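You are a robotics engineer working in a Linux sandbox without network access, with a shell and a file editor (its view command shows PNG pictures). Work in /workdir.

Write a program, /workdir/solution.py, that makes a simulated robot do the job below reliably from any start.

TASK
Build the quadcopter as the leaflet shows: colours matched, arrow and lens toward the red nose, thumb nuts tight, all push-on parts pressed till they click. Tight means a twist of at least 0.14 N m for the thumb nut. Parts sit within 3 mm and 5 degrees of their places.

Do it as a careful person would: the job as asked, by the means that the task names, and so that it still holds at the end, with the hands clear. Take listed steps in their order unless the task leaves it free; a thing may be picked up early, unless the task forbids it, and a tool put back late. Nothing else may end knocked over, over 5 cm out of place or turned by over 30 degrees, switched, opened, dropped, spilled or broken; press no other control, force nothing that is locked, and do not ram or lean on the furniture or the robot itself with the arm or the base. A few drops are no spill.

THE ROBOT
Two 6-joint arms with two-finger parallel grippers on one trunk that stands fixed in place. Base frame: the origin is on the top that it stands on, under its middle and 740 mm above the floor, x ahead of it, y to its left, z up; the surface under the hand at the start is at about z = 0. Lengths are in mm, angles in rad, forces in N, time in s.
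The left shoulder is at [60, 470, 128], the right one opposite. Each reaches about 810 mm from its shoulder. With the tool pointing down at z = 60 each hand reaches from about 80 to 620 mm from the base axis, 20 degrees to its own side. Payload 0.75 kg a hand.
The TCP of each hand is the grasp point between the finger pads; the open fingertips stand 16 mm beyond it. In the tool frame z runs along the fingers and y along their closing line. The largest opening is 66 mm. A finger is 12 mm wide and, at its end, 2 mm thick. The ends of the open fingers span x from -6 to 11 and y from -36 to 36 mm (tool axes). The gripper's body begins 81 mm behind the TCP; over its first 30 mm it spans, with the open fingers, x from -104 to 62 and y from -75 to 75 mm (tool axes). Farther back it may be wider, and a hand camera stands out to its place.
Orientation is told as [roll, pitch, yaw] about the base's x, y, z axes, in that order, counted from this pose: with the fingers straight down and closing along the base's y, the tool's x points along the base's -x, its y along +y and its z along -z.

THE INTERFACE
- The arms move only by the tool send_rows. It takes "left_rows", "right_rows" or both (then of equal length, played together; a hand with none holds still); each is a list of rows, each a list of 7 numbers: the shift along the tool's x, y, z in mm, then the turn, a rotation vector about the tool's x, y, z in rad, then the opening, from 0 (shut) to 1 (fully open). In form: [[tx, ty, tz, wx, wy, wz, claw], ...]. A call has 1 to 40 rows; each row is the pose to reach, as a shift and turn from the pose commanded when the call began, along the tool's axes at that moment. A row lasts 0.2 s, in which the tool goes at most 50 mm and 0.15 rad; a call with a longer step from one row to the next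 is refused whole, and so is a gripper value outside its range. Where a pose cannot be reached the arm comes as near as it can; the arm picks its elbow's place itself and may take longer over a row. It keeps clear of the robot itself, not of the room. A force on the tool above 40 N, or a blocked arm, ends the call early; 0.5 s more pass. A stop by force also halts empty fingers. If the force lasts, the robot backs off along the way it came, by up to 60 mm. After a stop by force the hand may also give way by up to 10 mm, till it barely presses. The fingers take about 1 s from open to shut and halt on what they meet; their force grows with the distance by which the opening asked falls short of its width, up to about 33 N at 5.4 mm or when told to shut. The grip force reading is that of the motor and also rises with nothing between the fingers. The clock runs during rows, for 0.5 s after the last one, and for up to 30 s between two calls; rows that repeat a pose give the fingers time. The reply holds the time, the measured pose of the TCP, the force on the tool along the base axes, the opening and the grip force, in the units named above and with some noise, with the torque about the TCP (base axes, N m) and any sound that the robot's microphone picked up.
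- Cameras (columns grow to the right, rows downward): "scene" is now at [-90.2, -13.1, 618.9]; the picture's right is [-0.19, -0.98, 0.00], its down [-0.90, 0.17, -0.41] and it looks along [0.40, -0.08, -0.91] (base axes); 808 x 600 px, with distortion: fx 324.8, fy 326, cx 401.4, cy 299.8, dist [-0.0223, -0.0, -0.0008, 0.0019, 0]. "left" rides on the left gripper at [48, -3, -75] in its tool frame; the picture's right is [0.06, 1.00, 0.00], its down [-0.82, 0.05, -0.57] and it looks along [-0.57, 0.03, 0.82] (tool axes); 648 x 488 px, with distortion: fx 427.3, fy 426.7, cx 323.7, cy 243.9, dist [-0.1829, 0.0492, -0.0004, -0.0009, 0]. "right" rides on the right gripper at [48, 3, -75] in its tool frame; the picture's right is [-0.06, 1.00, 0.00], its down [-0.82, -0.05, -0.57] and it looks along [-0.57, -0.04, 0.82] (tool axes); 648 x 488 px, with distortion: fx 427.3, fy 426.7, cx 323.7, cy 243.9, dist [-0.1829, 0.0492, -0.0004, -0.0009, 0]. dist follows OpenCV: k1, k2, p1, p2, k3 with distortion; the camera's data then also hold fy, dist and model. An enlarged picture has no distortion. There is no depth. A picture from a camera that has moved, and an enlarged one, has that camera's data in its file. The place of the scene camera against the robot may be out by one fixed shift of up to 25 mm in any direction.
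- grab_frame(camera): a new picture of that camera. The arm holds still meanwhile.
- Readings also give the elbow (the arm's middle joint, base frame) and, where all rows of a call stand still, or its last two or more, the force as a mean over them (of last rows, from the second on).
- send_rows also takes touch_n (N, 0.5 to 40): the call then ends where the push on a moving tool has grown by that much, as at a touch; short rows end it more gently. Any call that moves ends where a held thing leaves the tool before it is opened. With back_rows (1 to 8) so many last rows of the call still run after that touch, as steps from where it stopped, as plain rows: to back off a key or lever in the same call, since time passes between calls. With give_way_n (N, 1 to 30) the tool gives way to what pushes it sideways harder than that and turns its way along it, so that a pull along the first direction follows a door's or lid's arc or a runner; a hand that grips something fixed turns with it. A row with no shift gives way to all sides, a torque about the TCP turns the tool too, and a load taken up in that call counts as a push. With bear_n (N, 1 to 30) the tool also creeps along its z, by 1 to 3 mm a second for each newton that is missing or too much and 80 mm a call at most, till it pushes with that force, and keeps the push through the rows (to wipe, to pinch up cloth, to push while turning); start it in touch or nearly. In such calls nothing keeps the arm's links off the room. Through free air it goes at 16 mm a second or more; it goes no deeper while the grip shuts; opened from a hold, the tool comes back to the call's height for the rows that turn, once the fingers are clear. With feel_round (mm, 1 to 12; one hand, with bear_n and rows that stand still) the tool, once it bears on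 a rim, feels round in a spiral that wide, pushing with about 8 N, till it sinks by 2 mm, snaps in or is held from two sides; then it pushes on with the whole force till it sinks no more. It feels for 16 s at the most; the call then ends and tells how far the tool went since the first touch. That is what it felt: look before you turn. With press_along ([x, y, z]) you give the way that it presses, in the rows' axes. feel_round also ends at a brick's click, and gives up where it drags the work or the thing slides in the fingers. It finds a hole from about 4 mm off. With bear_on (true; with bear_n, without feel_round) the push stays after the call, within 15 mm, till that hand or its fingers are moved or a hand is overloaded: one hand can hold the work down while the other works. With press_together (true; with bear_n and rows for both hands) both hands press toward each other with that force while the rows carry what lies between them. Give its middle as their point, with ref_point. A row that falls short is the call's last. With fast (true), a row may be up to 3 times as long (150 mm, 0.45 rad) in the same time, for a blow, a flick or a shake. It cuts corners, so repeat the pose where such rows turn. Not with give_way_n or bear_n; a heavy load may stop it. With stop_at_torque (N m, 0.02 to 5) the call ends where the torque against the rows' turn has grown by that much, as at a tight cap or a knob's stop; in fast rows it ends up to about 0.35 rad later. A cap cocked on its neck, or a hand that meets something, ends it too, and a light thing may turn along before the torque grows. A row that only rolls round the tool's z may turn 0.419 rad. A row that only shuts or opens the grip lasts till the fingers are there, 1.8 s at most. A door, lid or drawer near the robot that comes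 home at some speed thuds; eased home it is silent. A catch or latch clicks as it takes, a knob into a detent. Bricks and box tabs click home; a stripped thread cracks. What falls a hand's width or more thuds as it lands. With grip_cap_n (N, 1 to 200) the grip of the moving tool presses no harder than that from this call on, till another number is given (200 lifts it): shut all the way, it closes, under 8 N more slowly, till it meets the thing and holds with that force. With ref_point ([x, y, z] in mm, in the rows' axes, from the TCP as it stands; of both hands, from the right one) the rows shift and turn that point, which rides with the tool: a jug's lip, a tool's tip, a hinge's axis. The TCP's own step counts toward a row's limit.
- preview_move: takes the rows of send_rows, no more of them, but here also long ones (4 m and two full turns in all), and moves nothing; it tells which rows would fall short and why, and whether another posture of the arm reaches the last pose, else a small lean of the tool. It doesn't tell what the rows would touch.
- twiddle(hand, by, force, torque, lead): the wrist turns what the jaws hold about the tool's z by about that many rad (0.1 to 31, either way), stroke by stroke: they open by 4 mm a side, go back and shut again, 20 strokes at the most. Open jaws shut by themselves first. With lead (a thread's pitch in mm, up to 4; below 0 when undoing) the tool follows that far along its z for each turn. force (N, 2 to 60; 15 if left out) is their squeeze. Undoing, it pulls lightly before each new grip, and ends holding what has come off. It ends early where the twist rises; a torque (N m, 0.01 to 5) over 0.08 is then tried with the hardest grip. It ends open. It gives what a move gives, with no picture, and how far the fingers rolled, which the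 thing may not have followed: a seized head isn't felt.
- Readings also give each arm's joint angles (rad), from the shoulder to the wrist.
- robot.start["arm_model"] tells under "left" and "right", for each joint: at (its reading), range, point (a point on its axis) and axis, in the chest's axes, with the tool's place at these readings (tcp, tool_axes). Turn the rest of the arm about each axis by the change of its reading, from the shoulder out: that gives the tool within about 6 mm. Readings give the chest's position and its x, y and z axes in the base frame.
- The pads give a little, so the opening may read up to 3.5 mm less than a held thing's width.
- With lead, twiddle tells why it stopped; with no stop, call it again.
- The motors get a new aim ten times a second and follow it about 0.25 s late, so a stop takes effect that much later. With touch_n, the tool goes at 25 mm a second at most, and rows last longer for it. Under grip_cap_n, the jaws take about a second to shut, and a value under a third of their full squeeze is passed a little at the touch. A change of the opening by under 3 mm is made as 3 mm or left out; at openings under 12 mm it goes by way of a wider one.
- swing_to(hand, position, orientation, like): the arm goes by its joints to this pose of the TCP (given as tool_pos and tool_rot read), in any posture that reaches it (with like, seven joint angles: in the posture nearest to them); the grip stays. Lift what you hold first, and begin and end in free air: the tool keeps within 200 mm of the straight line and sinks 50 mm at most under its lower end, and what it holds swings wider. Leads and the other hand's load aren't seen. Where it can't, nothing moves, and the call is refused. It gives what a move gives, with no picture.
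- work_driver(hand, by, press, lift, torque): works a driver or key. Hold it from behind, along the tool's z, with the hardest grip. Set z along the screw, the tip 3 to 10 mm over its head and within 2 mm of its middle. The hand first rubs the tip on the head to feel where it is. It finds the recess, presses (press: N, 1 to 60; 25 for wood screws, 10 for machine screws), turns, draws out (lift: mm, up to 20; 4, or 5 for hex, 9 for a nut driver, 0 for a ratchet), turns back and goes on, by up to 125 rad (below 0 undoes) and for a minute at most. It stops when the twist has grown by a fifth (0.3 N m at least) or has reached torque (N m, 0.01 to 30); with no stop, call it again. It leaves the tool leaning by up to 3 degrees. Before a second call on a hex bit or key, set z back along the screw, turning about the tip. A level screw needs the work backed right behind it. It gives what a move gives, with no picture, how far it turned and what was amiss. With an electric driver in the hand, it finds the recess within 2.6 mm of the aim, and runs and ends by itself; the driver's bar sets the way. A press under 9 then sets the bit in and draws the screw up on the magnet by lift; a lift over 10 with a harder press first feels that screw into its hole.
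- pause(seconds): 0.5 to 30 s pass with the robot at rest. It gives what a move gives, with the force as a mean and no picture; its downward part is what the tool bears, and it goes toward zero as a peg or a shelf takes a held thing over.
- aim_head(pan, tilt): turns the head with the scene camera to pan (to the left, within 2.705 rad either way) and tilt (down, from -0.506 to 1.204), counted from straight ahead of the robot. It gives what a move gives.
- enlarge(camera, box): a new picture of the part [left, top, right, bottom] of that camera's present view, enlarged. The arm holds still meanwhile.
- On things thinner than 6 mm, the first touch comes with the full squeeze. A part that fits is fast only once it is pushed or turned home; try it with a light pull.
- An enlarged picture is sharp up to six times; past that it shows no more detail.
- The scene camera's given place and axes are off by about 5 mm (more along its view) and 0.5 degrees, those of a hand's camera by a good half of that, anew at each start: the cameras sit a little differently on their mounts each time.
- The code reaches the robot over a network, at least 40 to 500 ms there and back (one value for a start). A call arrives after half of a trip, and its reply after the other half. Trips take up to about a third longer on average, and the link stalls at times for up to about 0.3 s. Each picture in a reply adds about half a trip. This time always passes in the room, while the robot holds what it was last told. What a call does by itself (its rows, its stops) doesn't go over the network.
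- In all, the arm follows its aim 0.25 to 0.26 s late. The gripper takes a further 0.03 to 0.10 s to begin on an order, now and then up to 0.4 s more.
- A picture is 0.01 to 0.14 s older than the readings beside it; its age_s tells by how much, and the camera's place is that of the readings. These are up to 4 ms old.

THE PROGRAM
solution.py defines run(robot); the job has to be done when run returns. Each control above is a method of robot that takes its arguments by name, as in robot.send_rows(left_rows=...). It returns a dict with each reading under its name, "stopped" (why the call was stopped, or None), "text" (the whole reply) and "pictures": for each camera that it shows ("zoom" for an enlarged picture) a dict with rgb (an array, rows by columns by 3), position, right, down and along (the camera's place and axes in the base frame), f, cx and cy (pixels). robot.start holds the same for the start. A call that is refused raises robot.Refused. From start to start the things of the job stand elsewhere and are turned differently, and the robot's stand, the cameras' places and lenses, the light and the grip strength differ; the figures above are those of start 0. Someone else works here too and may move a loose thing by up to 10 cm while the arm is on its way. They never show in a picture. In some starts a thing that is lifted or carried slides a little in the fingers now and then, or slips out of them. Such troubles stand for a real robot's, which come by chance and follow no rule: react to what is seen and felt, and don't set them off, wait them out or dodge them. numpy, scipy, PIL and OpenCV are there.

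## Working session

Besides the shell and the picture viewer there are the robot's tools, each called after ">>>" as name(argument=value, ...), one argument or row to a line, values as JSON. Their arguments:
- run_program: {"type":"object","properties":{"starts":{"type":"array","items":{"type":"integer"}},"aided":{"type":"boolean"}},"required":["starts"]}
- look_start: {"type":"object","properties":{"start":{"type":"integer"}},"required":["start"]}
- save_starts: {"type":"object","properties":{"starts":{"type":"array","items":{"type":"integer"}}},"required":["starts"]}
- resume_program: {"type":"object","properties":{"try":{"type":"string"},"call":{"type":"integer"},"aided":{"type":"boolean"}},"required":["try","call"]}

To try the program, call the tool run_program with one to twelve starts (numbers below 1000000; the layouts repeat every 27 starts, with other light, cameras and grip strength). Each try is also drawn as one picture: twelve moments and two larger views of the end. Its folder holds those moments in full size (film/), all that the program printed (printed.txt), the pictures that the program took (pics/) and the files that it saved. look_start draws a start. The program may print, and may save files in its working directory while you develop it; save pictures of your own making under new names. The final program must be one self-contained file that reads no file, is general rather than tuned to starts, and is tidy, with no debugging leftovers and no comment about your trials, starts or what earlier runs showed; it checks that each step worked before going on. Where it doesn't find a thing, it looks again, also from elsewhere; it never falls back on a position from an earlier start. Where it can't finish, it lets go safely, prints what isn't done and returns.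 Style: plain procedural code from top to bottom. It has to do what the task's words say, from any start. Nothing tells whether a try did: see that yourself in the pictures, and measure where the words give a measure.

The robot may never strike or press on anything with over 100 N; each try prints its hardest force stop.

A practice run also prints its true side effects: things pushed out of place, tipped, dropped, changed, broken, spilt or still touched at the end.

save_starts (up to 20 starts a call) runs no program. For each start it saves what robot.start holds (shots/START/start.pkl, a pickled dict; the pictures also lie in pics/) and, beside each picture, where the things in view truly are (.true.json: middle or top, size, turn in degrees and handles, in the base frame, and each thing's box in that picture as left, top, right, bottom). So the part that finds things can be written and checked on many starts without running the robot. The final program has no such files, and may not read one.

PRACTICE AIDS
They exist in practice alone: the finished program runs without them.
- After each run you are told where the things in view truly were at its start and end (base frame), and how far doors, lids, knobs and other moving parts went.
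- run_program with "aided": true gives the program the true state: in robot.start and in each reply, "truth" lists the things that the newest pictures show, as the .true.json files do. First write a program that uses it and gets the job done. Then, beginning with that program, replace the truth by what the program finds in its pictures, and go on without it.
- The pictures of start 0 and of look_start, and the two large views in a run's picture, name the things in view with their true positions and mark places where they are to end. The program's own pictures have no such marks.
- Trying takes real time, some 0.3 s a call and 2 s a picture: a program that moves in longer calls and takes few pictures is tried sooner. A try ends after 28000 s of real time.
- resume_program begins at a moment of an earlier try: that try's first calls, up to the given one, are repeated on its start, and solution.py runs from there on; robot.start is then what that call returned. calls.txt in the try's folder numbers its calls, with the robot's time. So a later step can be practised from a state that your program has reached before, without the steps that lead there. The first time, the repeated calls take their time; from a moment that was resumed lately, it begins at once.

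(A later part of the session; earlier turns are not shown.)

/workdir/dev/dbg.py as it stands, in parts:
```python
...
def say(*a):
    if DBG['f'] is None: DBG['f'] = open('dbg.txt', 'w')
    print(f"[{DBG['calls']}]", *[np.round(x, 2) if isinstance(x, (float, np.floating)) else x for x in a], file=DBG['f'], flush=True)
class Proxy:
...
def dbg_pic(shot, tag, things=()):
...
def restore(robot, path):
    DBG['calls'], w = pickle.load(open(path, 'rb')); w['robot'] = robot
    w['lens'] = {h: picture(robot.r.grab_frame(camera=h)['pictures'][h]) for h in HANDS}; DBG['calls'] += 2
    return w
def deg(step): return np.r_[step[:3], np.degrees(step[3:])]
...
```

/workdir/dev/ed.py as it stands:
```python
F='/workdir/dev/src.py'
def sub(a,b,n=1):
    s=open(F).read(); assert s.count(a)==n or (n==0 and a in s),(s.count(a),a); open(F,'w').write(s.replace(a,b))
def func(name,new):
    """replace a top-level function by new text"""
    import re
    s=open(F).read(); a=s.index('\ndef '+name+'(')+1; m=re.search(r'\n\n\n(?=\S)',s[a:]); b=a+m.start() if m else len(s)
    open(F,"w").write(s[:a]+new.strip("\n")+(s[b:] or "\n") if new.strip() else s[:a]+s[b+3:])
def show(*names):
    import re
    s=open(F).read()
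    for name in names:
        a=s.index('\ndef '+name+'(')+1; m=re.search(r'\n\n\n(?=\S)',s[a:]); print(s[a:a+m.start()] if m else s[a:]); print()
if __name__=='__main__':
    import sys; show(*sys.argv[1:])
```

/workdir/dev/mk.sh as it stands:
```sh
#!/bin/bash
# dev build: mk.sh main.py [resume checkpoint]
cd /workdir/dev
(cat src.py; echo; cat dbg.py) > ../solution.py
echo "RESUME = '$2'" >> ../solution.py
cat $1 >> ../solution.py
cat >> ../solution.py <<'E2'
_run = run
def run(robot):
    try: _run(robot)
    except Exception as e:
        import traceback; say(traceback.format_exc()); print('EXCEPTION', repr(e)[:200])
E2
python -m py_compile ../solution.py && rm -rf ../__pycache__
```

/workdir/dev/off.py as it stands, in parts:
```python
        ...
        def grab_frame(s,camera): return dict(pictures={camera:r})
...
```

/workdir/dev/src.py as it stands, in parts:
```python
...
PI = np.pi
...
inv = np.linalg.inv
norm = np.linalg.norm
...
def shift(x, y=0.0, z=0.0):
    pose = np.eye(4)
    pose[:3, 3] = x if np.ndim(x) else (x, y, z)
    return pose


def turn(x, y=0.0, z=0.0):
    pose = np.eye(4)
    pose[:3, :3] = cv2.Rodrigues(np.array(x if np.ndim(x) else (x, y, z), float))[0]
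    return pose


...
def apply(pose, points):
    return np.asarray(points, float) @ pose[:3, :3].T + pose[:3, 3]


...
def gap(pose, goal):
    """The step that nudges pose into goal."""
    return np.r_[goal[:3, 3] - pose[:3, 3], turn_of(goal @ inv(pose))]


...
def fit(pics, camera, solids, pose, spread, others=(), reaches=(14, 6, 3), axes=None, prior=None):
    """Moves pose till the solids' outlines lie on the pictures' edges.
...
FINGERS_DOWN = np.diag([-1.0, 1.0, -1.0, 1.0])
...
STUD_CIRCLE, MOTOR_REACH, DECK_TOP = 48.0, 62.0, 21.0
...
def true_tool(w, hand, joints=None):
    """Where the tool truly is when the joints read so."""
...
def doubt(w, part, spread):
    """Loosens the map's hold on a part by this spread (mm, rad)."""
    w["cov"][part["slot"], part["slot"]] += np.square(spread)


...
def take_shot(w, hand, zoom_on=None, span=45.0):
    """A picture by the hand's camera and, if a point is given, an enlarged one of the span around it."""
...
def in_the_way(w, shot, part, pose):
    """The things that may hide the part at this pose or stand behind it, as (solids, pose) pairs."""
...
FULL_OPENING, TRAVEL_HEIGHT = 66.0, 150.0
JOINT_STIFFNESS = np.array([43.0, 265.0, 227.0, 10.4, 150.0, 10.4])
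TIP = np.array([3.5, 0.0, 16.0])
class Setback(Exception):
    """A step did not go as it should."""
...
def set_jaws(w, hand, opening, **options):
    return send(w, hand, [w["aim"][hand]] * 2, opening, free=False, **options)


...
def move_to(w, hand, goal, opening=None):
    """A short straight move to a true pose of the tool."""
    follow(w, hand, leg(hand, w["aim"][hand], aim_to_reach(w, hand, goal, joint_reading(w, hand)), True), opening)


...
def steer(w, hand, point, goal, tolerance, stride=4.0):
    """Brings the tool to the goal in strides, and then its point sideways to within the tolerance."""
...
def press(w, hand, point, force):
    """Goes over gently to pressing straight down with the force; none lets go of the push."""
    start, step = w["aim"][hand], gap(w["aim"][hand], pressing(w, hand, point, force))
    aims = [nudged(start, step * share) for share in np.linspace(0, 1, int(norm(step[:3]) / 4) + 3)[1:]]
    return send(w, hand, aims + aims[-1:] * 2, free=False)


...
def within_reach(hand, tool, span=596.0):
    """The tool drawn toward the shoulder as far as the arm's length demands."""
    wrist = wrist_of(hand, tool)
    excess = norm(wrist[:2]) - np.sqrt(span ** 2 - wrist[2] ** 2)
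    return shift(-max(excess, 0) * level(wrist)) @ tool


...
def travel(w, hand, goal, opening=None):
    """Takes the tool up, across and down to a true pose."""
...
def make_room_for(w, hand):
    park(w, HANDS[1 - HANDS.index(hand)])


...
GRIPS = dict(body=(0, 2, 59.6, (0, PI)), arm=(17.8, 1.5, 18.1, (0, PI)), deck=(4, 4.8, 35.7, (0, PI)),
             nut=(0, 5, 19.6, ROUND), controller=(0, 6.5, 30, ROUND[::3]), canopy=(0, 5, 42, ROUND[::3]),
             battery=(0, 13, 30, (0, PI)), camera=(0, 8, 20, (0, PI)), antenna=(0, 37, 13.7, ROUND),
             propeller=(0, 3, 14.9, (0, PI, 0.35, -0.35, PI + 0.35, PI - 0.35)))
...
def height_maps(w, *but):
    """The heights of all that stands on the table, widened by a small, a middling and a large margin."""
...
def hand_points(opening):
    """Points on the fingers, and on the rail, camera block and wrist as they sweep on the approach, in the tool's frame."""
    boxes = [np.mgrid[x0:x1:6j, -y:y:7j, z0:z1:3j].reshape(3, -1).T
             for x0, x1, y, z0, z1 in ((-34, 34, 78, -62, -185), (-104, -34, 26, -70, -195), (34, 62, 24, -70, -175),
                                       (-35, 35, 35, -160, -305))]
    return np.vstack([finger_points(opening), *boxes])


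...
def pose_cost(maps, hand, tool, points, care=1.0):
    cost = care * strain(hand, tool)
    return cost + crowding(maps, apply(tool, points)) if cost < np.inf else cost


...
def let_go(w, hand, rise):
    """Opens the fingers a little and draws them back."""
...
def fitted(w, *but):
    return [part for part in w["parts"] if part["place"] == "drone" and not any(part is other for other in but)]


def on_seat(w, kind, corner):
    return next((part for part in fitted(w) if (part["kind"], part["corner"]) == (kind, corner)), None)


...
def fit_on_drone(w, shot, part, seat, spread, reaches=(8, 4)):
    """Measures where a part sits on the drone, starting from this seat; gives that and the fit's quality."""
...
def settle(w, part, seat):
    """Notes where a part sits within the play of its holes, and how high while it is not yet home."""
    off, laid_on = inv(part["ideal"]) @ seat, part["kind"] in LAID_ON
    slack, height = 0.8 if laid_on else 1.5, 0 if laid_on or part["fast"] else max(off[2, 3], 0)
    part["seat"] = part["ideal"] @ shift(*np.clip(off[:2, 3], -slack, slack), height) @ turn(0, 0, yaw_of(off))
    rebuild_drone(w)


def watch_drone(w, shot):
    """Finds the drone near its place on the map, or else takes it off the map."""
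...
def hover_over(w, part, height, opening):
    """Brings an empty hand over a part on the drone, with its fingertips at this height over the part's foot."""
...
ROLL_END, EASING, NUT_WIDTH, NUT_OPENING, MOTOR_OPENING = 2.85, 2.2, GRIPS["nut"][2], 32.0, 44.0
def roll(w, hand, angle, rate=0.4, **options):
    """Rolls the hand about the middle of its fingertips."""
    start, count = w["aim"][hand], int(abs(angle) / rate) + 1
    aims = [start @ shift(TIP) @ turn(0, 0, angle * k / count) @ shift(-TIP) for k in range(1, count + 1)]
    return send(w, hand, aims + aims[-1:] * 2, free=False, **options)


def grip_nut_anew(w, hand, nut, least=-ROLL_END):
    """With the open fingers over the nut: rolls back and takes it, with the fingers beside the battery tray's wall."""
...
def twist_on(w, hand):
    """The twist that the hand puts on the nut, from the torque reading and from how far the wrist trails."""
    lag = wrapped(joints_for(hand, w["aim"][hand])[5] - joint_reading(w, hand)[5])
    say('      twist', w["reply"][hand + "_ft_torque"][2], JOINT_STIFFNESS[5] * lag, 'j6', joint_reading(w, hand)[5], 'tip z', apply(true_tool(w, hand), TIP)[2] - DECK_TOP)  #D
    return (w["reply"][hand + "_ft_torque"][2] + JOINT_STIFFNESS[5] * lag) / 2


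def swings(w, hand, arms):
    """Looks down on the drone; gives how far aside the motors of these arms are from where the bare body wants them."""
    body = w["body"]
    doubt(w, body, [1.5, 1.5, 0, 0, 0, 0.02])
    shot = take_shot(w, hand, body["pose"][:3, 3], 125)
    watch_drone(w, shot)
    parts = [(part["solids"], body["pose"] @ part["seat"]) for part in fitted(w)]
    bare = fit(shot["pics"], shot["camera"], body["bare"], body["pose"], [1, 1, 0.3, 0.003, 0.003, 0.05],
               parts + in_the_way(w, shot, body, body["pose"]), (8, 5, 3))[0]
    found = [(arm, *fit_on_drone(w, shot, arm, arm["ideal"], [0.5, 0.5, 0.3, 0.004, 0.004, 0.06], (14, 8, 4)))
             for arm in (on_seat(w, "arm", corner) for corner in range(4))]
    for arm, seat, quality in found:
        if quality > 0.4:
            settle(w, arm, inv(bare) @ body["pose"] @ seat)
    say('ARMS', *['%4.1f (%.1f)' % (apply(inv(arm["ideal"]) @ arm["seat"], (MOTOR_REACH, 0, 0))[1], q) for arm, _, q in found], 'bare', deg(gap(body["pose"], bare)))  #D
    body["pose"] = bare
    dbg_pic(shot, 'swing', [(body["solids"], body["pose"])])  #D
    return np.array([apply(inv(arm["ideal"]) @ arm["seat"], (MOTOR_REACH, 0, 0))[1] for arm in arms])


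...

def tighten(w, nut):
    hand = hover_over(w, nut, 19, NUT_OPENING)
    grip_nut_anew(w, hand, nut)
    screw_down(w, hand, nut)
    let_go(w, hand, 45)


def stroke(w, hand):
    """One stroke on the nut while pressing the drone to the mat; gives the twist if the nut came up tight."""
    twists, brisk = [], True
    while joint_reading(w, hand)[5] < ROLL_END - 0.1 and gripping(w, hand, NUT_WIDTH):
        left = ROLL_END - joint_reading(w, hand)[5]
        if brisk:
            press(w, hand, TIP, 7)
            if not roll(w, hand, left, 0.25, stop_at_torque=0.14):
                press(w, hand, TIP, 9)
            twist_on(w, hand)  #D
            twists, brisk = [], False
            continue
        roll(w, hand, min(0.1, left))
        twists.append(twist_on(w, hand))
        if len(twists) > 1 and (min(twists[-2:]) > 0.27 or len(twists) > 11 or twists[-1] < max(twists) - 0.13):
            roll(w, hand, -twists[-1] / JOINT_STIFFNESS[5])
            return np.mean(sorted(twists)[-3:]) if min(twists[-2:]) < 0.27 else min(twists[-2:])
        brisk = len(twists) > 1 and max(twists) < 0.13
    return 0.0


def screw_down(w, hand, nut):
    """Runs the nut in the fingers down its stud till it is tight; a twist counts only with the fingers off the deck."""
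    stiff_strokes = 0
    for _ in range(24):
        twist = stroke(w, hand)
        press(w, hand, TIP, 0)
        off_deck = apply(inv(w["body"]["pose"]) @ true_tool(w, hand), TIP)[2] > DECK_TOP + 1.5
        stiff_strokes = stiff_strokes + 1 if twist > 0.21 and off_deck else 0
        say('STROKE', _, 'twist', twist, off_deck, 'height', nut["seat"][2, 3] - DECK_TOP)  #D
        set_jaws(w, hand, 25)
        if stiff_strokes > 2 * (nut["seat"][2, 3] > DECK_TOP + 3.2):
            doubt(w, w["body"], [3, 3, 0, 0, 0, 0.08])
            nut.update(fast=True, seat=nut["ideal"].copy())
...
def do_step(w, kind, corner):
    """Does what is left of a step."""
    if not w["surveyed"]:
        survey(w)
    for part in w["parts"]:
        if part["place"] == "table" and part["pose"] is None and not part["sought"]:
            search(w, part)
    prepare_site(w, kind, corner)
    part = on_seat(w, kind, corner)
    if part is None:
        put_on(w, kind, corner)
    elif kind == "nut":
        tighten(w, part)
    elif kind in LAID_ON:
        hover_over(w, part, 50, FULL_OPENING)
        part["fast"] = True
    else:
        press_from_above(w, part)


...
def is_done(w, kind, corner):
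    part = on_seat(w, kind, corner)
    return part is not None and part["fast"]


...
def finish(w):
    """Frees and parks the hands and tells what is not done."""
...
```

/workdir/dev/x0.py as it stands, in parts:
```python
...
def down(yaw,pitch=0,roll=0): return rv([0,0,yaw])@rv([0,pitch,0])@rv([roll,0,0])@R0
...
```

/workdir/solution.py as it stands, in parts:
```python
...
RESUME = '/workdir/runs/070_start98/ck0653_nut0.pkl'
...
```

```bash
cd /workdir/dev; cat > x36.py <<'E'
exec(open('/workdir/dev/xl2.py').read())
def run(robot):
    robot = Proxy(robot)
    w = restore(robot, RESUME)
    for c in (0, 1, 2, 3, 0):
        nut = on_seat(w, 'nut', c)
        hand = hover_over(w, nut, 19, NUT_OPENING)
        grip_nut_anew(w, hand, nut)
        def nuts():
            r = w['robot'].grab_frame(camera='scene'); p = apply(w['body']['pose'], nut['ideal'][:3, 3])
            say('NUT', c, [x['yaw'] for x in r['truth'] if x['name'] == 'thumb nut' and norm(np.array(x['centre'][:2]) - p[:2]) < 20], [x['yaw'] for x in r['truth'] if x['name'] == 'drone body'])
        nuts()
        press(w, hand, TIP, 10)
        twist_on(w, hand)
        for k in range(10):
            roll(w, hand, 0.05); t = twist_on(w, hand)
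            if k in (2, 5, 9): nuts()
        roll(w, hand, -t / JOINT_STIFFNESS[5])
        press(w, hand, TIP, 0)
        let_go(w, hand, 45)
E
./mk.sh x36.py /workdir/runs/070_start98/ck1276_nut3.pkl
```

```text
(no output)
```

>>> resume_program(
  try="070_start98",
  call=1276,
  aided=true,
)

```text
start 98: the program ran to its end; ended at 2132 s after 179 calls; force stops 0; side effects: none; picture: runs/078_start98/film.png
truly, at the start (base frame, mm): drone body middle [439.0, 195.0, 15.0], turned -105.0 degrees; motor arm middle [166.0, 174.0, 19.0], turned 116.0 degrees; motor arm middle [217.0, 384.0, 19.0], turned 113.0 degrees; motor arm middle [282.0, 244.0, 19.0], turned 107.0 degrees; motor arm middle [359.0, 335.0, 19.0], turned 87.0 degrees; top deck middle [480.0, 370.0, 7.0], turned 54.0 degrees; flight controller middle [308.0, 50.0, 7.0], turned -35.0 degrees; canopy middle [241.0, -155.0, 12.0], turned -42.0 degrees; battery pack middle [352.0, -322.0, 13.0], turned -118.0 degrees; drone camera middle [433.0, -464.0, 11.0], turned 156.0 degrees; antenna middle [266.0, 125.0, 8.0], turned 13.0 degrees; propeller middle [226.0, -262.0, 9.0], turned 62.0 degrees; propeller middle [151.0, -98.0, 9.0], turned 132.0 degrees; propeller middle [387.0, -95.0, 9.0], turned 178.0 degrees; propeller middle [353.0, -57.0, 9.0], turned 6.0 degrees; thumb nut middle [435.0, 28.0, 7.0], turned 11.0 degrees
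truly, at the end (base frame, mm): drone body middle [262.0, -18.0, 15.0], turned 99.0 degrees; motor arm middle [179.0, 25.0, 22.0], turned 147.0 degrees; motor arm middle [197.0, -85.0, 22.0], turned -128.0 degrees; motor arm middle [312.0, -67.0, 22.0], turned -33.0 degrees; motor arm middle [290.0, 46.0, 22.0], turned 57.0 degrees; top deck middle [227.0, -24.0, 24.0], turned 99.0 degrees; flight controller middle [212.0, 239.0, 7.0], turned 90.0 degrees; canopy middle [241.0, -155.0, 12.0], turned -42.0 degrees; battery pack middle [352.0, -322.0, 13.0], turned -118.0 degrees; drone camera middle [433.0, -464.0, 11.0], turned 156.0 degrees; antenna middle [266.0, 125.0, 8.0], turned 13.0 degrees; propeller middle [226.0, -262.0, 9.0], turned 62.0 degrees; propeller middle [389.0, -399.0, 9.0], turned 0.0 degrees; propeller middle [389.0, -221.0, 9.0], turned 179.0 degrees; propeller middle [111.0, -219.0, 9.0], turned 89.0 degrees; thumb nut middle [217.0, -60.0, 27.0], turned -89.0 degrees
```

```bash
cd /workdir/runs/078_start98; grep "NUT\|twist\|Error\|Setback" dbg.txt | cut -c1-100
```

```text
[1294] NUT 0 [] [102.0]
[1295]       twist 0.06 -0.01 j6 -2.84 tip z 7.51
[1296]       twist 0.18 0.24 j6 -2.81 tip z 7.31
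[1297]       twist 0.17 0.27 j6 -2.76 tip z 7.1
[1298]       twist 0.2 0.29 j6 -2.71 tip z 7.11
[1299] NUT 0 [] [102.0]
[1300]       twist 0.21 0.34 j6 -2.67 tip z 7.0
[1301]       twist 0.31 0.37 j6 -2.62 tip z 6.91
[1302]       twist 0.31 0.38 j6 -2.57 tip z 6.8
[1303] NUT 0 [] [102.0]
[1304]       twist 0.27 0.38 j6 -2.52 tip z 6.8
[1305]       twist 0.35 0.44 j6 -2.48 tip z 6.28
[1306]       twist 0.27 0.33 j6 -2.42 tip z 5.98
[1307]       twist 0.31 0.35 j6 -2.37 tip z 5.78
[1308] NUT 0 [] [101.0]
[1332] NUT 1 [] [101.0]
[1333]       twist -0.02 0.01 j6 -2.84 tip z 7.59
[1334]       twist 0.07 0.18 j6 -2.81 tip z 7.39
[1335]       twist 0.23 0.38 j6 -2.78 tip z 7.19
[1336]       twist 0.24 0.34 j6 -2.72 tip z 6.8
[1337] NUT 1 [] [101.0]
[1338]       twist 0.38 0.45 j6 -2.68 tip z 6.68
[1339]       twist 0.32 0.47 j6 -2.63 tip z 6.59
[1340]       twist 0.36 0.42 j6 -2.58 tip z 6.49
[1341] NUT 1 [] [101.0]
[1342]       twist 0.26 0.38 j6 -2.52 tip z 6.31
[1343]       twist 0.29 0.41 j6 -2.48 tip z 6.2
[1344]       twist 0.22 0.34 j6 -2.42 tip z 5.91
[1345]       twist 0.18 0.28 j6 -2.36 tip z 5.61
[1346] NUT 1 [] [101.0]
[1366] NUT 2 [-86.0] [101.0]
[1367]       twist 0.0 0.05 j6 -0.66 tip z 7.24
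[1368]       twist 0.07 0.14 j6 -0.62 tip z 7.04
[1369]       twist 0.07 0.11 j6 -0.56 tip z 6.54
[1370]       twist 0.0 0.06 j6 -0.51 tip z 6.15
[1371] NUT 2 [-86.0] [101.0]
[1372]       twist 0.05 0.19 j6 -0.47 tip z 5.78
[1373]       twist 0.07 0.14 j6 -0.42 tip z 5.57
[1374]       twist 0.14 0.21 j6 -0.38 tip z 5.37
[1375] NUT 2 [-86.0] [101.0]
[1376]       twist 0.24 0.35 j6 -0.34 tip z 5.29
[1377]       twist 0.33 0.4 j6 -0.29 tip z 5.08
[1378]       twist 0.27 0.38 j6 -0.24 tip z 4.8
[1379]       twist 0.32 0.44 j6 -0.2 tip z 4.81
[1380] NUT 2 [-88.0] [100.0]
[1400] NUT 3 [131.0] [100.0]
[1401]       twist 0.03 0.08 j6 -2.85 tip z 6.25
[1402]       twist 0.12 0.27 j6 -2.82 tip z 5.92
[1403]       twist 0.09 0.2 j6 -2.76 tip z 5.5
[1404]       twist 0.18 0.29 j6 -2.72 tip z 5.2
[1405] NUT 3 [130.0] [100.0]
[1406]       twist 0.17 0.27 j6 -2.67 tip z 4.91
[1407]       twist 0.04 0.09 j6 -2.6 tip z 4.11
[1408]       twist -0.02 0.16 j6 -2.56 tip z 3.81
[1409] NUT 3 [130.0] [100.0]
[1410]       twist -0.03 0.06 j6 -2.5 tip z 3.8
[1411]       twist 0.03 0.14 j6 -2.45 tip z 3.51
[1412]       twist 0.04 0.24 j6 -2.41 tip z 3.0
[1413]       twist 0.16 0.3 j6 -2.37 tip z 2.79
[1414] NUT 3 [129.0] [100.0]
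[1436] NUT 0 [] [100.0]
[1437]       twist 0.07 -0.03 j6 -2.83 tip z 6.98
[1438]       twist 0.09 0.07 j6 -2.79 tip z 6.58
[1439]       twist 0.02 0.02 j6 -2.74 tip z 6.08
[1440]       twist 0.05 -0.0 j6 -2.68 tip z 5.59
[1441] NUT 0 [] [100.0]
[1442]       twist 0.04 -0.06 j6 -2.63 tip z 5.19
[1443]       twist 0.09 0.03 j6 -2.59 tip z 4.89
[1444]       twist 0.15 0.16 j6 -2.55 tip z 4.69
[1445] NUT 0 [] [100.0]
[1446]       twist 0.25 0.22 j6 -2.5 tip z 4.49
[1447]       twist 0.34 0.35 j6 -2.47 tip z 4.39
[1448]       twist 0.32 0.34 j6 -2.42 tip z 4.2
[1449]       twist 0.32 0.26 j6 -2.36 tip z 3.9
[1450] NUT 0 [] [100.0]
```

```bash
cd /workdir/dev; sed -i "s/grab_frame(camera='scene')/grab_frame(camera=hand)/; s/for c in (0, 1, 2, 3, 0)/for c in (0, 1)/; s/if k in (2, 5, 9): nuts()/nuts()/; s/range(10)/range(14)/" x36.py; ./mk.sh x36.py /workdir/runs/070_start98/ck1276_nut3.pkl
```

```text
(no output)
```

>>> resume_program(
  try="070_start98",
  call=1276,
  aided=true,
)

```text
start 98: the program ran to its end; ended at 2000 s after 105 calls; force stops 0; side effects: none; picture: runs/079_start98/film.png
truly, at the start (base frame, mm): drone body middle [439.0, 195.0, 15.0], turned -105.0 degrees; motor arm middle [166.0, 174.0, 19.0], turned 116.0 degrees; motor arm middle [217.0, 384.0, 19.0], turned 113.0 degrees; motor arm middle [282.0, 244.0, 19.0], turned 107.0 degrees; motor arm middle [359.0, 335.0, 19.0], turned 87.0 degrees; top deck middle [480.0, 370.0, 7.0], turned 54.0 degrees; flight controller middle [308.0, 50.0, 7.0], turned -35.0 degrees; canopy middle [241.0, -155.0, 12.0], turned -42.0 degrees; battery pack middle [352.0, -322.0, 13.0], turned -118.0 degrees; drone camera middle [433.0, -464.0, 11.0], turned 156.0 degrees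; antenna middle [266.0, 125.0, 8.0], turned 13.0 degrees; propeller middle [226.0, -262.0, 9.0], turned 62.0 degrees; propeller middle [151.0, -98.0, 9.0], turned 132.0 degrees; propeller middle [387.0, -95.0, 9.0], turned 178.0 degrees; propeller middle [353.0, -57.0, 9.0], turned 6.0 degrees; thumb nut middle [435.0, 28.0, 7.0], turned 11.0 degrees
truly, at the end (base frame, mm): drone body middle [264.0, -18.0, 15.0], turned 101.0 degrees; motor arm middle [179.0, 22.0, 22.0], turned 148.0 degrees; motor arm middle [201.0, -87.0, 22.0], turned -126.0 degrees; motor arm middle [316.0, -65.0, 22.0], turned -31.0 degrees; motor arm middle [290.0, 47.0, 22.0], turned 59.0 degrees; top deck middle [229.0, -25.0, 24.0], turned 101.0 degrees; canopy middle [241.0, -155.0, 12.0], turned -42.0 degrees; battery pack middle [352.0, -322.0, 13.0], turned -118.0 degrees; drone camera middle [433.0, -464.0, 11.0], turned 156.0 degrees; antenna middle [266.0, 125.0, 8.0], turned 13.0 degrees; propeller middle [226.0, -262.0, 9.0], turned 62.0 degrees; propeller middle [389.0, -399.0, 9.0], turned 0.0 degrees; propeller middle [389.0, -221.0, 9.0], turned 179.0 degrees; propeller middle [111.0, -219.0, 9.0], turned 89.0 degrees; thumb nut middle [220.0, -61.0, 27.0], turned -85.0 degrees; thumb nut middle [287.0, -48.0, 27.0], turned 132.0 degrees
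```

```bash
cd /workdir/runs/079_start98; grep "NUT\|twist\|Error\|Setback" dbg.txt | cut -c1-100 | paste - - | cut -c1-130
```

```text
[1298] NUT 0 [] [102.0]	[1299]       twist -0.06 0.0 j6 -2.84 tip z 7.43
[1300]       twist 0.2 0.25 j6 -2.82 tip z 7.33	[1301] NUT 0 [] [102.0]
[1302]       twist 0.25 0.3 j6 -2.77 tip z 7.33	[1303] NUT 0 [] [102.0]
[1304]       twist 0.28 0.34 j6 -2.72 tip z 7.44	[1305] NUT 0 [] [102.0]
[1306]       twist 0.28 0.31 j6 -2.67 tip z 7.45	[1307] NUT 0 [] [102.0]
[1308]       twist 0.28 0.4 j6 -2.63 tip z 7.36	[1309] NUT 0 [] [102.0]
[1310]       twist 0.29 0.36 j6 -2.58 tip z 7.37	[1311] NUT 0 [] [102.0]
[1312]       twist 0.32 0.38 j6 -2.53 tip z 7.29	[1313] NUT 0 [] [102.0]
[1314]       twist 0.33 0.44 j6 -2.48 tip z 7.19	[1315] NUT 0 [] [102.0]
[1316]       twist 0.33 0.41 j6 -2.43 tip z 7.02	[1317] NUT 0 [] [101.0]
[1318]       twist 0.33 0.33 j6 -2.37 tip z 6.93	[1319] NUT 0 [] [101.0]
[1320]       twist 0.28 0.34 j6 -2.32 tip z 6.72	[1321] NUT 0 [] [101.0]
[1322]       twist 0.27 0.33 j6 -2.27 tip z 6.54	[1323] NUT 0 [] [101.0]
[1324]       twist 0.23 0.25 j6 -2.21 tip z 6.45	[1325] NUT 0 [] [101.0]
[1326]       twist 0.12 0.16 j6 -2.15 tip z 6.18	[1327] NUT 0 [] [101.0]
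[1347] NUT 1 [] [101.0]	[1348]       twist -0.03 -0.01 j6 -2.85 tip z 7.32
[1349]       twist 0.13 0.14 j6 -2.81 tip z 6.71	[1350] NUT 1 [] [101.0]
[1351]       twist 0.23 0.22 j6 -2.77 tip z 6.31	[1352] NUT 1 [] [101.0]
[1353]       twist 0.32 0.35 j6 -2.73 tip z 5.81	[1354] NUT 1 [] [101.0]
[1355]       twist 0.31 0.36 j6 -2.68 tip z 5.41	[1356] NUT 1 [] [101.0]
[1357]       twist 0.25 0.26 j6 -2.62 tip z 5.01	[1358] NUT 1 [] [101.0]
[1359]       twist 0.19 0.24 j6 -2.57 tip z 4.62	[1360] NUT 1 [] [101.0]
[1361]       twist 0.3 0.29 j6 -2.52 tip z 4.42	[1362] NUT 1 [] [101.0]
[1363]       twist 0.24 0.26 j6 -2.47 tip z 4.01	[1364] NUT 1 [] [101.0]
[1365]       twist 0.13 0.1 j6 -2.4 tip z 3.82	[1366] NUT 1 [] [101.0]
[1367]       twist 0.11 0.07 j6 -2.35 tip z 3.52	[1368] NUT 1 [] [101.0]
[1369]       twist 0.1 0.09 j6 -2.3 tip z 3.32	[1370] NUT 1 [] [101.0]
[1371]       twist 0.06 0.05 j6 -2.25 tip z 3.03	[1372] NUT 1 [] [101.0]
[1373]       twist -0.05 -0.04 j6 -2.19 tip z 2.33	[1374] NUT 1 [] [101.0]
[1375]       twist 0.05 0.04 j6 -2.15 tip z 2.03	[1376] NUT 1 [] [101.0]
```

```bash
cd /workdir/dev; grep -n "STEPS\b\|SETBACKS_PER_STEP =\|presses" src.py; python ed.py new_world loosen count_as_on | head -70; grep -n "^# ---" src.py; sed -n '/^ROLL_END/,+3p' src.py
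```

```text
1064:    """The command under which the tool, held up at its point where it is, presses down with this force."""
2066:    part["presses"] += 1
2067:    if part["presses"] <= 2:
2236:STEPS = ([("arm", corner) for corner in range(4)] + [("deck", None)] + [("nut", corner) for corner in range(4)]
2239:SETBACKS_PER_STEP = 8
2248:    step = next(step for step in STEPS if suits(part, *step) and on_seat(w, *step) is None)
2293:        part.update(corner=corner, ideal=inv(w["body"]["pose"]) @ goal, fast=False, presses=0)
2394:    for kind, corner in STEPS:
2421:    undone = [kind for kind, corner in STEPS if not is_done(w, kind, corner)]
def new_world(robot):
    """All that is known at the start."""
    parts = [new_part(kind, colour) for kind, colour, count in KIT for _ in range(count)]
    for k, part in enumerate(parts):
        part["slot"] = 52 + 6 * k + np.arange(6)
    w = dict(robot=robot, reply=robot.start, parts=parts, body=parts[0], error=np.tile(ERROR_USUAL, 2),
             cov=np.diag(np.r_[ERROR_SPREAD, ERROR_SPREAD, np.zeros(6 * len(parts))] ** 2))
    w["body"]["bare"] = w["body"]["solids"]
    w["aim"] = {hand: tool_reading(w, hand) for hand in HANDS}
    w["looked"] = {hand: joint_reading(w, hand) for hand in HANDS}
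    w["mount"] = {hand: inv(w["aim"][hand]) @ camera_pose(robot.start["pictures"][hand]) for hand in HANDS}
    w["lens"] = {hand: picture(robot.start["pictures"][hand]) for hand in HANDS}
    w["claw"], w["held"] = dict.fromkeys(HANDS, 1.0), dict.fromkeys(HANDS)
    w.update(surveyed=False, site=None, snaps=0)
    w["free"] = np.zeros(LEAFLET_GRID.shape[:2], np.uint8)
    return w

def loosen(w, part):
    """Counts a part that lies on the drone as loose again, so that it is taken off and put on anew."""
    pose = w["body"]["pose"] @ part["seat"]
    lose(part, apply(pose, part["middle"]))
    rebuild_drone(w)
    put_on_map(w, part, pose, spread=(2, 2, 2, 0.05, 0.05, 0.05))
    part["pose"] = pose

def count_as_on(w, hand):
    """Enters the held part as being on its seat."""
    part, w["held"][hand] = w["held"][hand], None
    part.update(place="drone", seat=shift(0, 0, 4.5 * (part["kind"] == "nut")) @ inv(w["body"]["pose"]) @ target_of(w, part))
    rebuild_drone(w)

22:# ---------------------------------------------------------------- poses
72:# ---------------------------------------------------------------- shapes
111:# ---------------------------------------------------------------- colours
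149:# ---------------------------------------------------------------- seeing
311:# ---------------------------------------------------------------- the arms
360:# ---------------------------------------------------------------- the parts
506:# ---------------------------------------------------------------- searching a picture
628:# ---------------------------------------------------------------- the map
730:# ---------------------------------------------------------------- looking
914:# ---------------------------------------------------------------- moving
1142:# ---------------------------------------------------------------- planning
1442:# ---------------------------------------------------------------- looking for parts
1603:# ---------------------------------------------------------------- handling
1761:# ---------------------------------------------------------------- fitting parts to the drone
2078:# ---------------------------------------------------------------- turning the nuts
2234:# ---------------------------------------------------------------- the job
ROLL_END, EASING, NUT_WIDTH, NUT_OPENING, MOTOR_OPENING = 2.85, 2.2, GRIPS["nut"][2], 32.0, 44.0


def roll(w, hand, angle, rate=0.4, **options):
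```

```bash
cd /workdir/dev; python - <<'E'
import re
from ed import *
s = open('src.py').read()
a = s.index('def swings(w, hand, arms):'); b = s.index('def stroke(w, hand):')
s = s[:a] + s[b:]
new = '''def tighten(w, nut):
    hand = hover_over(w, nut, 19, NUT_OPENING)
    grip_nut_anew(w, hand, nut)
    screw_down(w, hand, nut)
    let_go(w, hand, 45)


def ease_nut(w, nut):
    """Undoes a tight nut just so far that the arms under the deck come free."""
    hand = hover_over(w, nut, 19, NUT_OPENING)
    grip_nut_anew(w, hand, nut, EASING - ROLL_END)
    nut["fast"] = False
    press(w, hand, TIP, 12)
    roll(w, hand, -EASING, 0.15)
    press(w, hand, TIP, 0)
    let_go(w, hand, 45)


# ---------------------------------------------------------------- squaring the arms

# Loose arms swing in their seats while a nut is run down. The first nut clamps three of them, the one across from it the last.
CLAMPED_BY = {0: (0, 1, 3), 2: (2,)}
MOTOR_OPENING, SWING_ALLOWED, SQUARINGS = 44.0, 1.5, 4


def swing_of(arm):
    """How far the arm's motor stands aside of its place."""
    return abs(apply(inv(arm["ideal"]) @ arm["seat"], (MOTOR_REACH, 0, 0))[1])


def measure_arms(w):
    """Looks down on the drone, with its arms clear of the fingers, and notes how they sit on the bare body."""
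    body, maps = w["body"], height_maps(w)
    ways = [(hand, body["pose"] @ shift(0, 0, 300) @ turn(PI, 0, yaw) @ inv(w["mount"][hand]), abs(np.sin(2 * yaw)))
            for hand in HANDS for yaw in np.arange(16) * PI / 8]
    hand, tool, _ = min(ways, key=lambda way: pose_cost(maps, *way[:2], hand_points(FULL_OPENING)) + 3 * way[2])
    make_room_for(w, hand)
    travel(w, hand, within_reach(hand, tool), FULL_OPENING)
    doubt(w, body, [1.5, 1.5, 0, 0, 0, 0.02])
    shot = take_shot(w, hand, body["pose"][:3, 3], 125)
    watch_drone(w, shot)
    others = [(part["solids"], body["pose"] @ part["seat"]) for part in fitted(w)] + in_the_way(w, shot, body, body["pose"])
    bare = fit(shot["pics"], shot["camera"], body["bare"], body["pose"], [1, 1, 0.3, 0.003, 0.003, 0.05], others, (8, 5, 3))[0]
    arms = [on_seat(w, "arm", corner) for corner in range(4)]
    fits = [fit_on_drone(w, shot, arm, arm["ideal"], [0.5, 0.5, 0.3, 0.004, 0.004, 0.06], (14, 8, 4)) for arm in arms]
    for arm, (seat, quality) in zip(arms, fits):
        if quality > 0.3:
            settle(w, arm, inv(bare) @ body["pose"] @ seat)
    say('ARMS', *['%4.1f (%.1f)' % (apply(inv(arm["ideal"]) @ arm["seat"], (MOTOR_REACH, 0, 0))[1], q) for arm, (_, q) in zip(arms, fits)], 'bare', deg(gap(body["pose"], bare)))  #D
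    body["pose"] = bare
    dbg_pic(shot, 'arms', [(body["solids"], body["pose"])])  #D


def centre_arm(w, arm):
    """Pinches a loose arm's motor, which swings the arm to the middle of its seat."""
    body, maps, points = w["body"], height_maps(w), hand_points(MOTOR_OPENING)
    ways = [(hand, arm["ideal"] @ shift(MOTOR_REACH, 0, 20) @ turn(0, 0, ahead + askew) @ FINGERS_DOWN @ shift(-TIP), askew)
            for hand, ahead, askew in product(HANDS, (0, PI), (0, -0.3, 0.3, -0.6, 0.6))]
    costs = [pose_cost(maps, hand, body["pose"] @ hold, points) + 2 * abs(askew) for hand, hold, askew in ways]
    if min(costs) == np.inf:
        raise Setback("a motor is out of reach")
    hand, hold, _ = ways[np.argmin(costs)]
    make_room_for(w, hand)
    travel(w, hand, shift(0, 0, 50) @ body["pose"] @ hold, FULL_OPENING)
    watch_drone(w, take_shot(w, hand))
    move_to(w, hand, shift(0, 0, 25) @ body["pose"] @ hold, MOTOR_OPENING)
    shot = take_shot(w, hand, apply(body["pose"] @ arm["seat"], (MOTOR_REACH - 10, 0, 20)))
    watch_drone(w, shot)
    dbg_pic(shot, 'motor', [(body["solids"], body["pose"])])  #D
    steer(w, hand, TIP, body["pose"] @ hold, 0.5, 4)
    set_jaws(w, hand, 0)
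    say('pinched', arm["corner"], w["reply"][hand + "_opening"], deg(gap(true_tool(w, hand), body["pose"] @ hold)))  #D
    let_go(w, hand, 45)
    settle(w, arm, arm["ideal"])


def square_arms(w, nut):
    """Checks the arms that a tight nut has clamped; if they have swung aside, eases the nut and centres them."""
    nut["squarings"] -= 1
    measure_arms(w)
    arms = [on_seat(w, "arm", corner) for corner in CLAMPED_BY[nut["corner"]]]
    if max(map(swing_of, arms)) < SWING_ALLOWED or not nut["squarings"]:
        nut["squarings"] = 0
        return
    ease_nut(w, nut)
    for arm in arms:
        if swing_of(arm) > 0.8:
            centre_arm(w, arm)


'''
s = s.replace('# ---------------------------------------------------------------- the job', new + '# ---------------------------------------------------------------- the job')
open('src.py', 'w').write(s)
sub('''ROLL_END, EASING, NUT_WIDTH, NUT_OPENING, MOTOR_OPENING = 2.85, 2.2, GRIPS["nut"][2], 32.0, 44.0''', '''ROLL_END, EASING, NUT_WIDTH, NUT_OPENING = 2.85, 2.4, GRIPS["nut"][2], 32.0''')
sub('[("nut", corner) for corner in range(4)]', '[("nut", corner) for corner in (0, 2, 1, 3)]')
sub('fast=False, presses=0)', '''fast=False, presses=0,
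                    squarings=SQUARINGS * (kind == "nut" and corner in CLAMPED_BY))''')
sub('''    elif kind == "nut":
        tighten(w, part)''', '''    elif kind == "nut":
        (square_arms if part["fast"] else tighten)(w, part)''')
sub('''return part is not None and part["fast"]''', '''return part is not None and part["fast"] and not part["squarings"]''')
E
sed -n '/^STEPS/,+4p' src.py; python ed.py do_step prepare_site grip_nut_anew; grep -n "is_done\|place=\"drone\"\|count_as_on" src.py; cat x20.py
```

```text
STEPS = ([("arm", corner) for corner in range(4)] + [("deck", None)] + [("nut", corner) for corner in (0, 2, 1, 3)]
         + [(kind, None) for kind in ("controller", "canopy", "battery", "camera", "antenna")]
         + [("propeller", corner) for corner in range(4)])
SETBACKS_PER_STEP = 8

def do_step(w, kind, corner):
    """Does what is left of a step."""
    if not w["surveyed"]:
        survey(w)
    for part in w["parts"]:
        if part["place"] == "table" and part["pose"] is None and not part["sought"]:
            search(w, part)
    prepare_site(w, kind, corner)
    part = on_seat(w, kind, corner)
    if part is None:
        put_on(w, kind, corner)
    elif kind == "nut":
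        (square_arms if part["fast"] else tighten)(w, part)
    elif kind in LAID_ON:
        hover_over(w, part, 50, FULL_OPENING)
        part["fast"] = True
    else:
        press_from_above(w, part)

def prepare_site(w, kind, corner):
    """Has the body stand where both hands can work on it, with nothing else in the way."""
    body = w["body"]
    if body["pose"] is None:
        search(w, body)
    if w["site"] is None:
        w["site"] = choose_site(w)
        say('site', w["site"][:2, 3], np.degrees(yaw_of(w["site"])), site_cost(w["site"]), site_cost(body["pose"]))  #D
    if site_cost(body["pose"]) > site_cost(w["site"]) + (6 if body.get("built") else 1.5):
        clear_site(w, w["site"], 0)
        maps = height_maps(w, body)
        carry(w, body, carryings(maps, body, takings(maps, body, body["pose"], True), [w["site"]]))
    clear_site(w, body["pose"], 0 if body.get("built") else ROOM, (kind, corner))

def grip_nut_anew(w, hand, nut, least=-ROLL_END):
    """With the open fingers over the nut: rolls back and takes it, with the fingers beside the battery tray's wall."""
    body = w["body"]
    across, now = yaw_of(inv(body["pose"]) @ true_tool(w, hand) @ FINGERS_DOWN), joint_reading(w, hand)[5]
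    angles = np.linspace(least, least + PI, 60) - now
    roll(w, hand, angles[(np.abs(np.cos(across - angles)) < 0.2) | (nut["seat"][0, 3] > 0)][0],
         opening=NUT_OPENING)
    doubt(w, body, [2, 2, 0, 0, 0, 0.05])
    shot = take_shot(w, hand)
    y = yaw_of(body["pose"])  #D
    dbg_pic(shot, 'nut', [(body['solids'], body['pose'])])  #D
    watch_drone(w, shot)
    seat, quality = fit_on_drone(w, shot, nut, nut["seat"], [0.6, 0.6, 1, 0.003, 0.003, 0.01])
    say('drone turned', np.degrees(yaw_of(body['pose']) - y), 'nut', quality, seat[:3, 3] - nut["ideal"][:3, 3])  #D
    if quality > 0.25:
        settle(w, nut, seat)
    else:
        check_seat(w, hand, nut)
    tips = apply(body["pose"], (*nut["seat"][:2, 3], DECK_TOP + 8))
    steer(w, hand, TIP, shift(tips) @ turn(0, 0, yaw_of(true_tool(w, hand) @ FINGERS_DOWN)) @ FINGERS_DOWN @ shift(-TIP), 0.9, 6)
    set_jaws(w, hand, 0)
    if not gripping(w, hand, NUT_WIDTH):
        raise Setback("the fingers missed the nut on its stud")

1530:        part.update(place="drone", seat=part["ideal"])
1683:        count_as_on(w, hand)
1976:def count_as_on(w, hand):
1979:    part.update(place="drone", seat=shift(0, 0, 4.5 * (part["kind"] == "nut")) @ inv(w["body"]["pose"]) @ target_of(w, part))
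2323:    count_as_on(w, hand)
2365:                    count_as_on(w, hand)
2407:def is_done(w, kind, corner):
2416:        while not is_done(w, kind, corner) or shaken:
2441:    undone = [kind for kind, corner in STEPS if not is_done(w, kind, corner)]
def run(robot):
    robot = Proxy(robot)
    if RESUME:
        w = restore(robot, RESUME)
        if 'setback' in RESUME:
            try: recover(w)
            except Setback as e: say('SETBACK in first recover', e); recover(w)
    else:
        w = new_world(robot)
    build(w)
    finish(w)
```

```bash
cd /workdir/dev; python - <<'E'
s = open('dbg.py').read()
s = s.replace("w['robot'] = robot\n", "w['robot'] = robot\n    for p in w['parts']: p.setdefault('squarings', 0)\n")
open('dbg.py', 'w').write(s)
s = open('x20.py').read()
open('x37.py', 'w').write(s.replace("    finish(w)", "    if all(on_seat(w, 'arm', c) for c in range(4)) and w['body']['pose'] is not None:\n        say('END'); measure_arms(w)\n    finish(w)"))
E
./mk.sh x37.py; cat sm.sh
```

```text
#!/bin/bash
# sm.sh run-prefix : short summary of all runs with this prefix
cd /workdir/runs
for R in $1*; do echo "== $R $(grep CHECKPOINT $R/dbg.txt | tail -1) attempts $(grep -c ATTEMPT $R/dbg.txt) circles $(grep -c CIRCLE $R/dbg.txt) carries $(grep -c '= carry' $R/dbg.txt) $(grep missing $R/dbg.txt)"
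grep -E "SETBACK|STOP|Error|TEXT" $R/dbg.txt | grep -vE "heard: snap'\]|torque grew" | cut -c1-${2:-170} | head -${3:-14}; done
```

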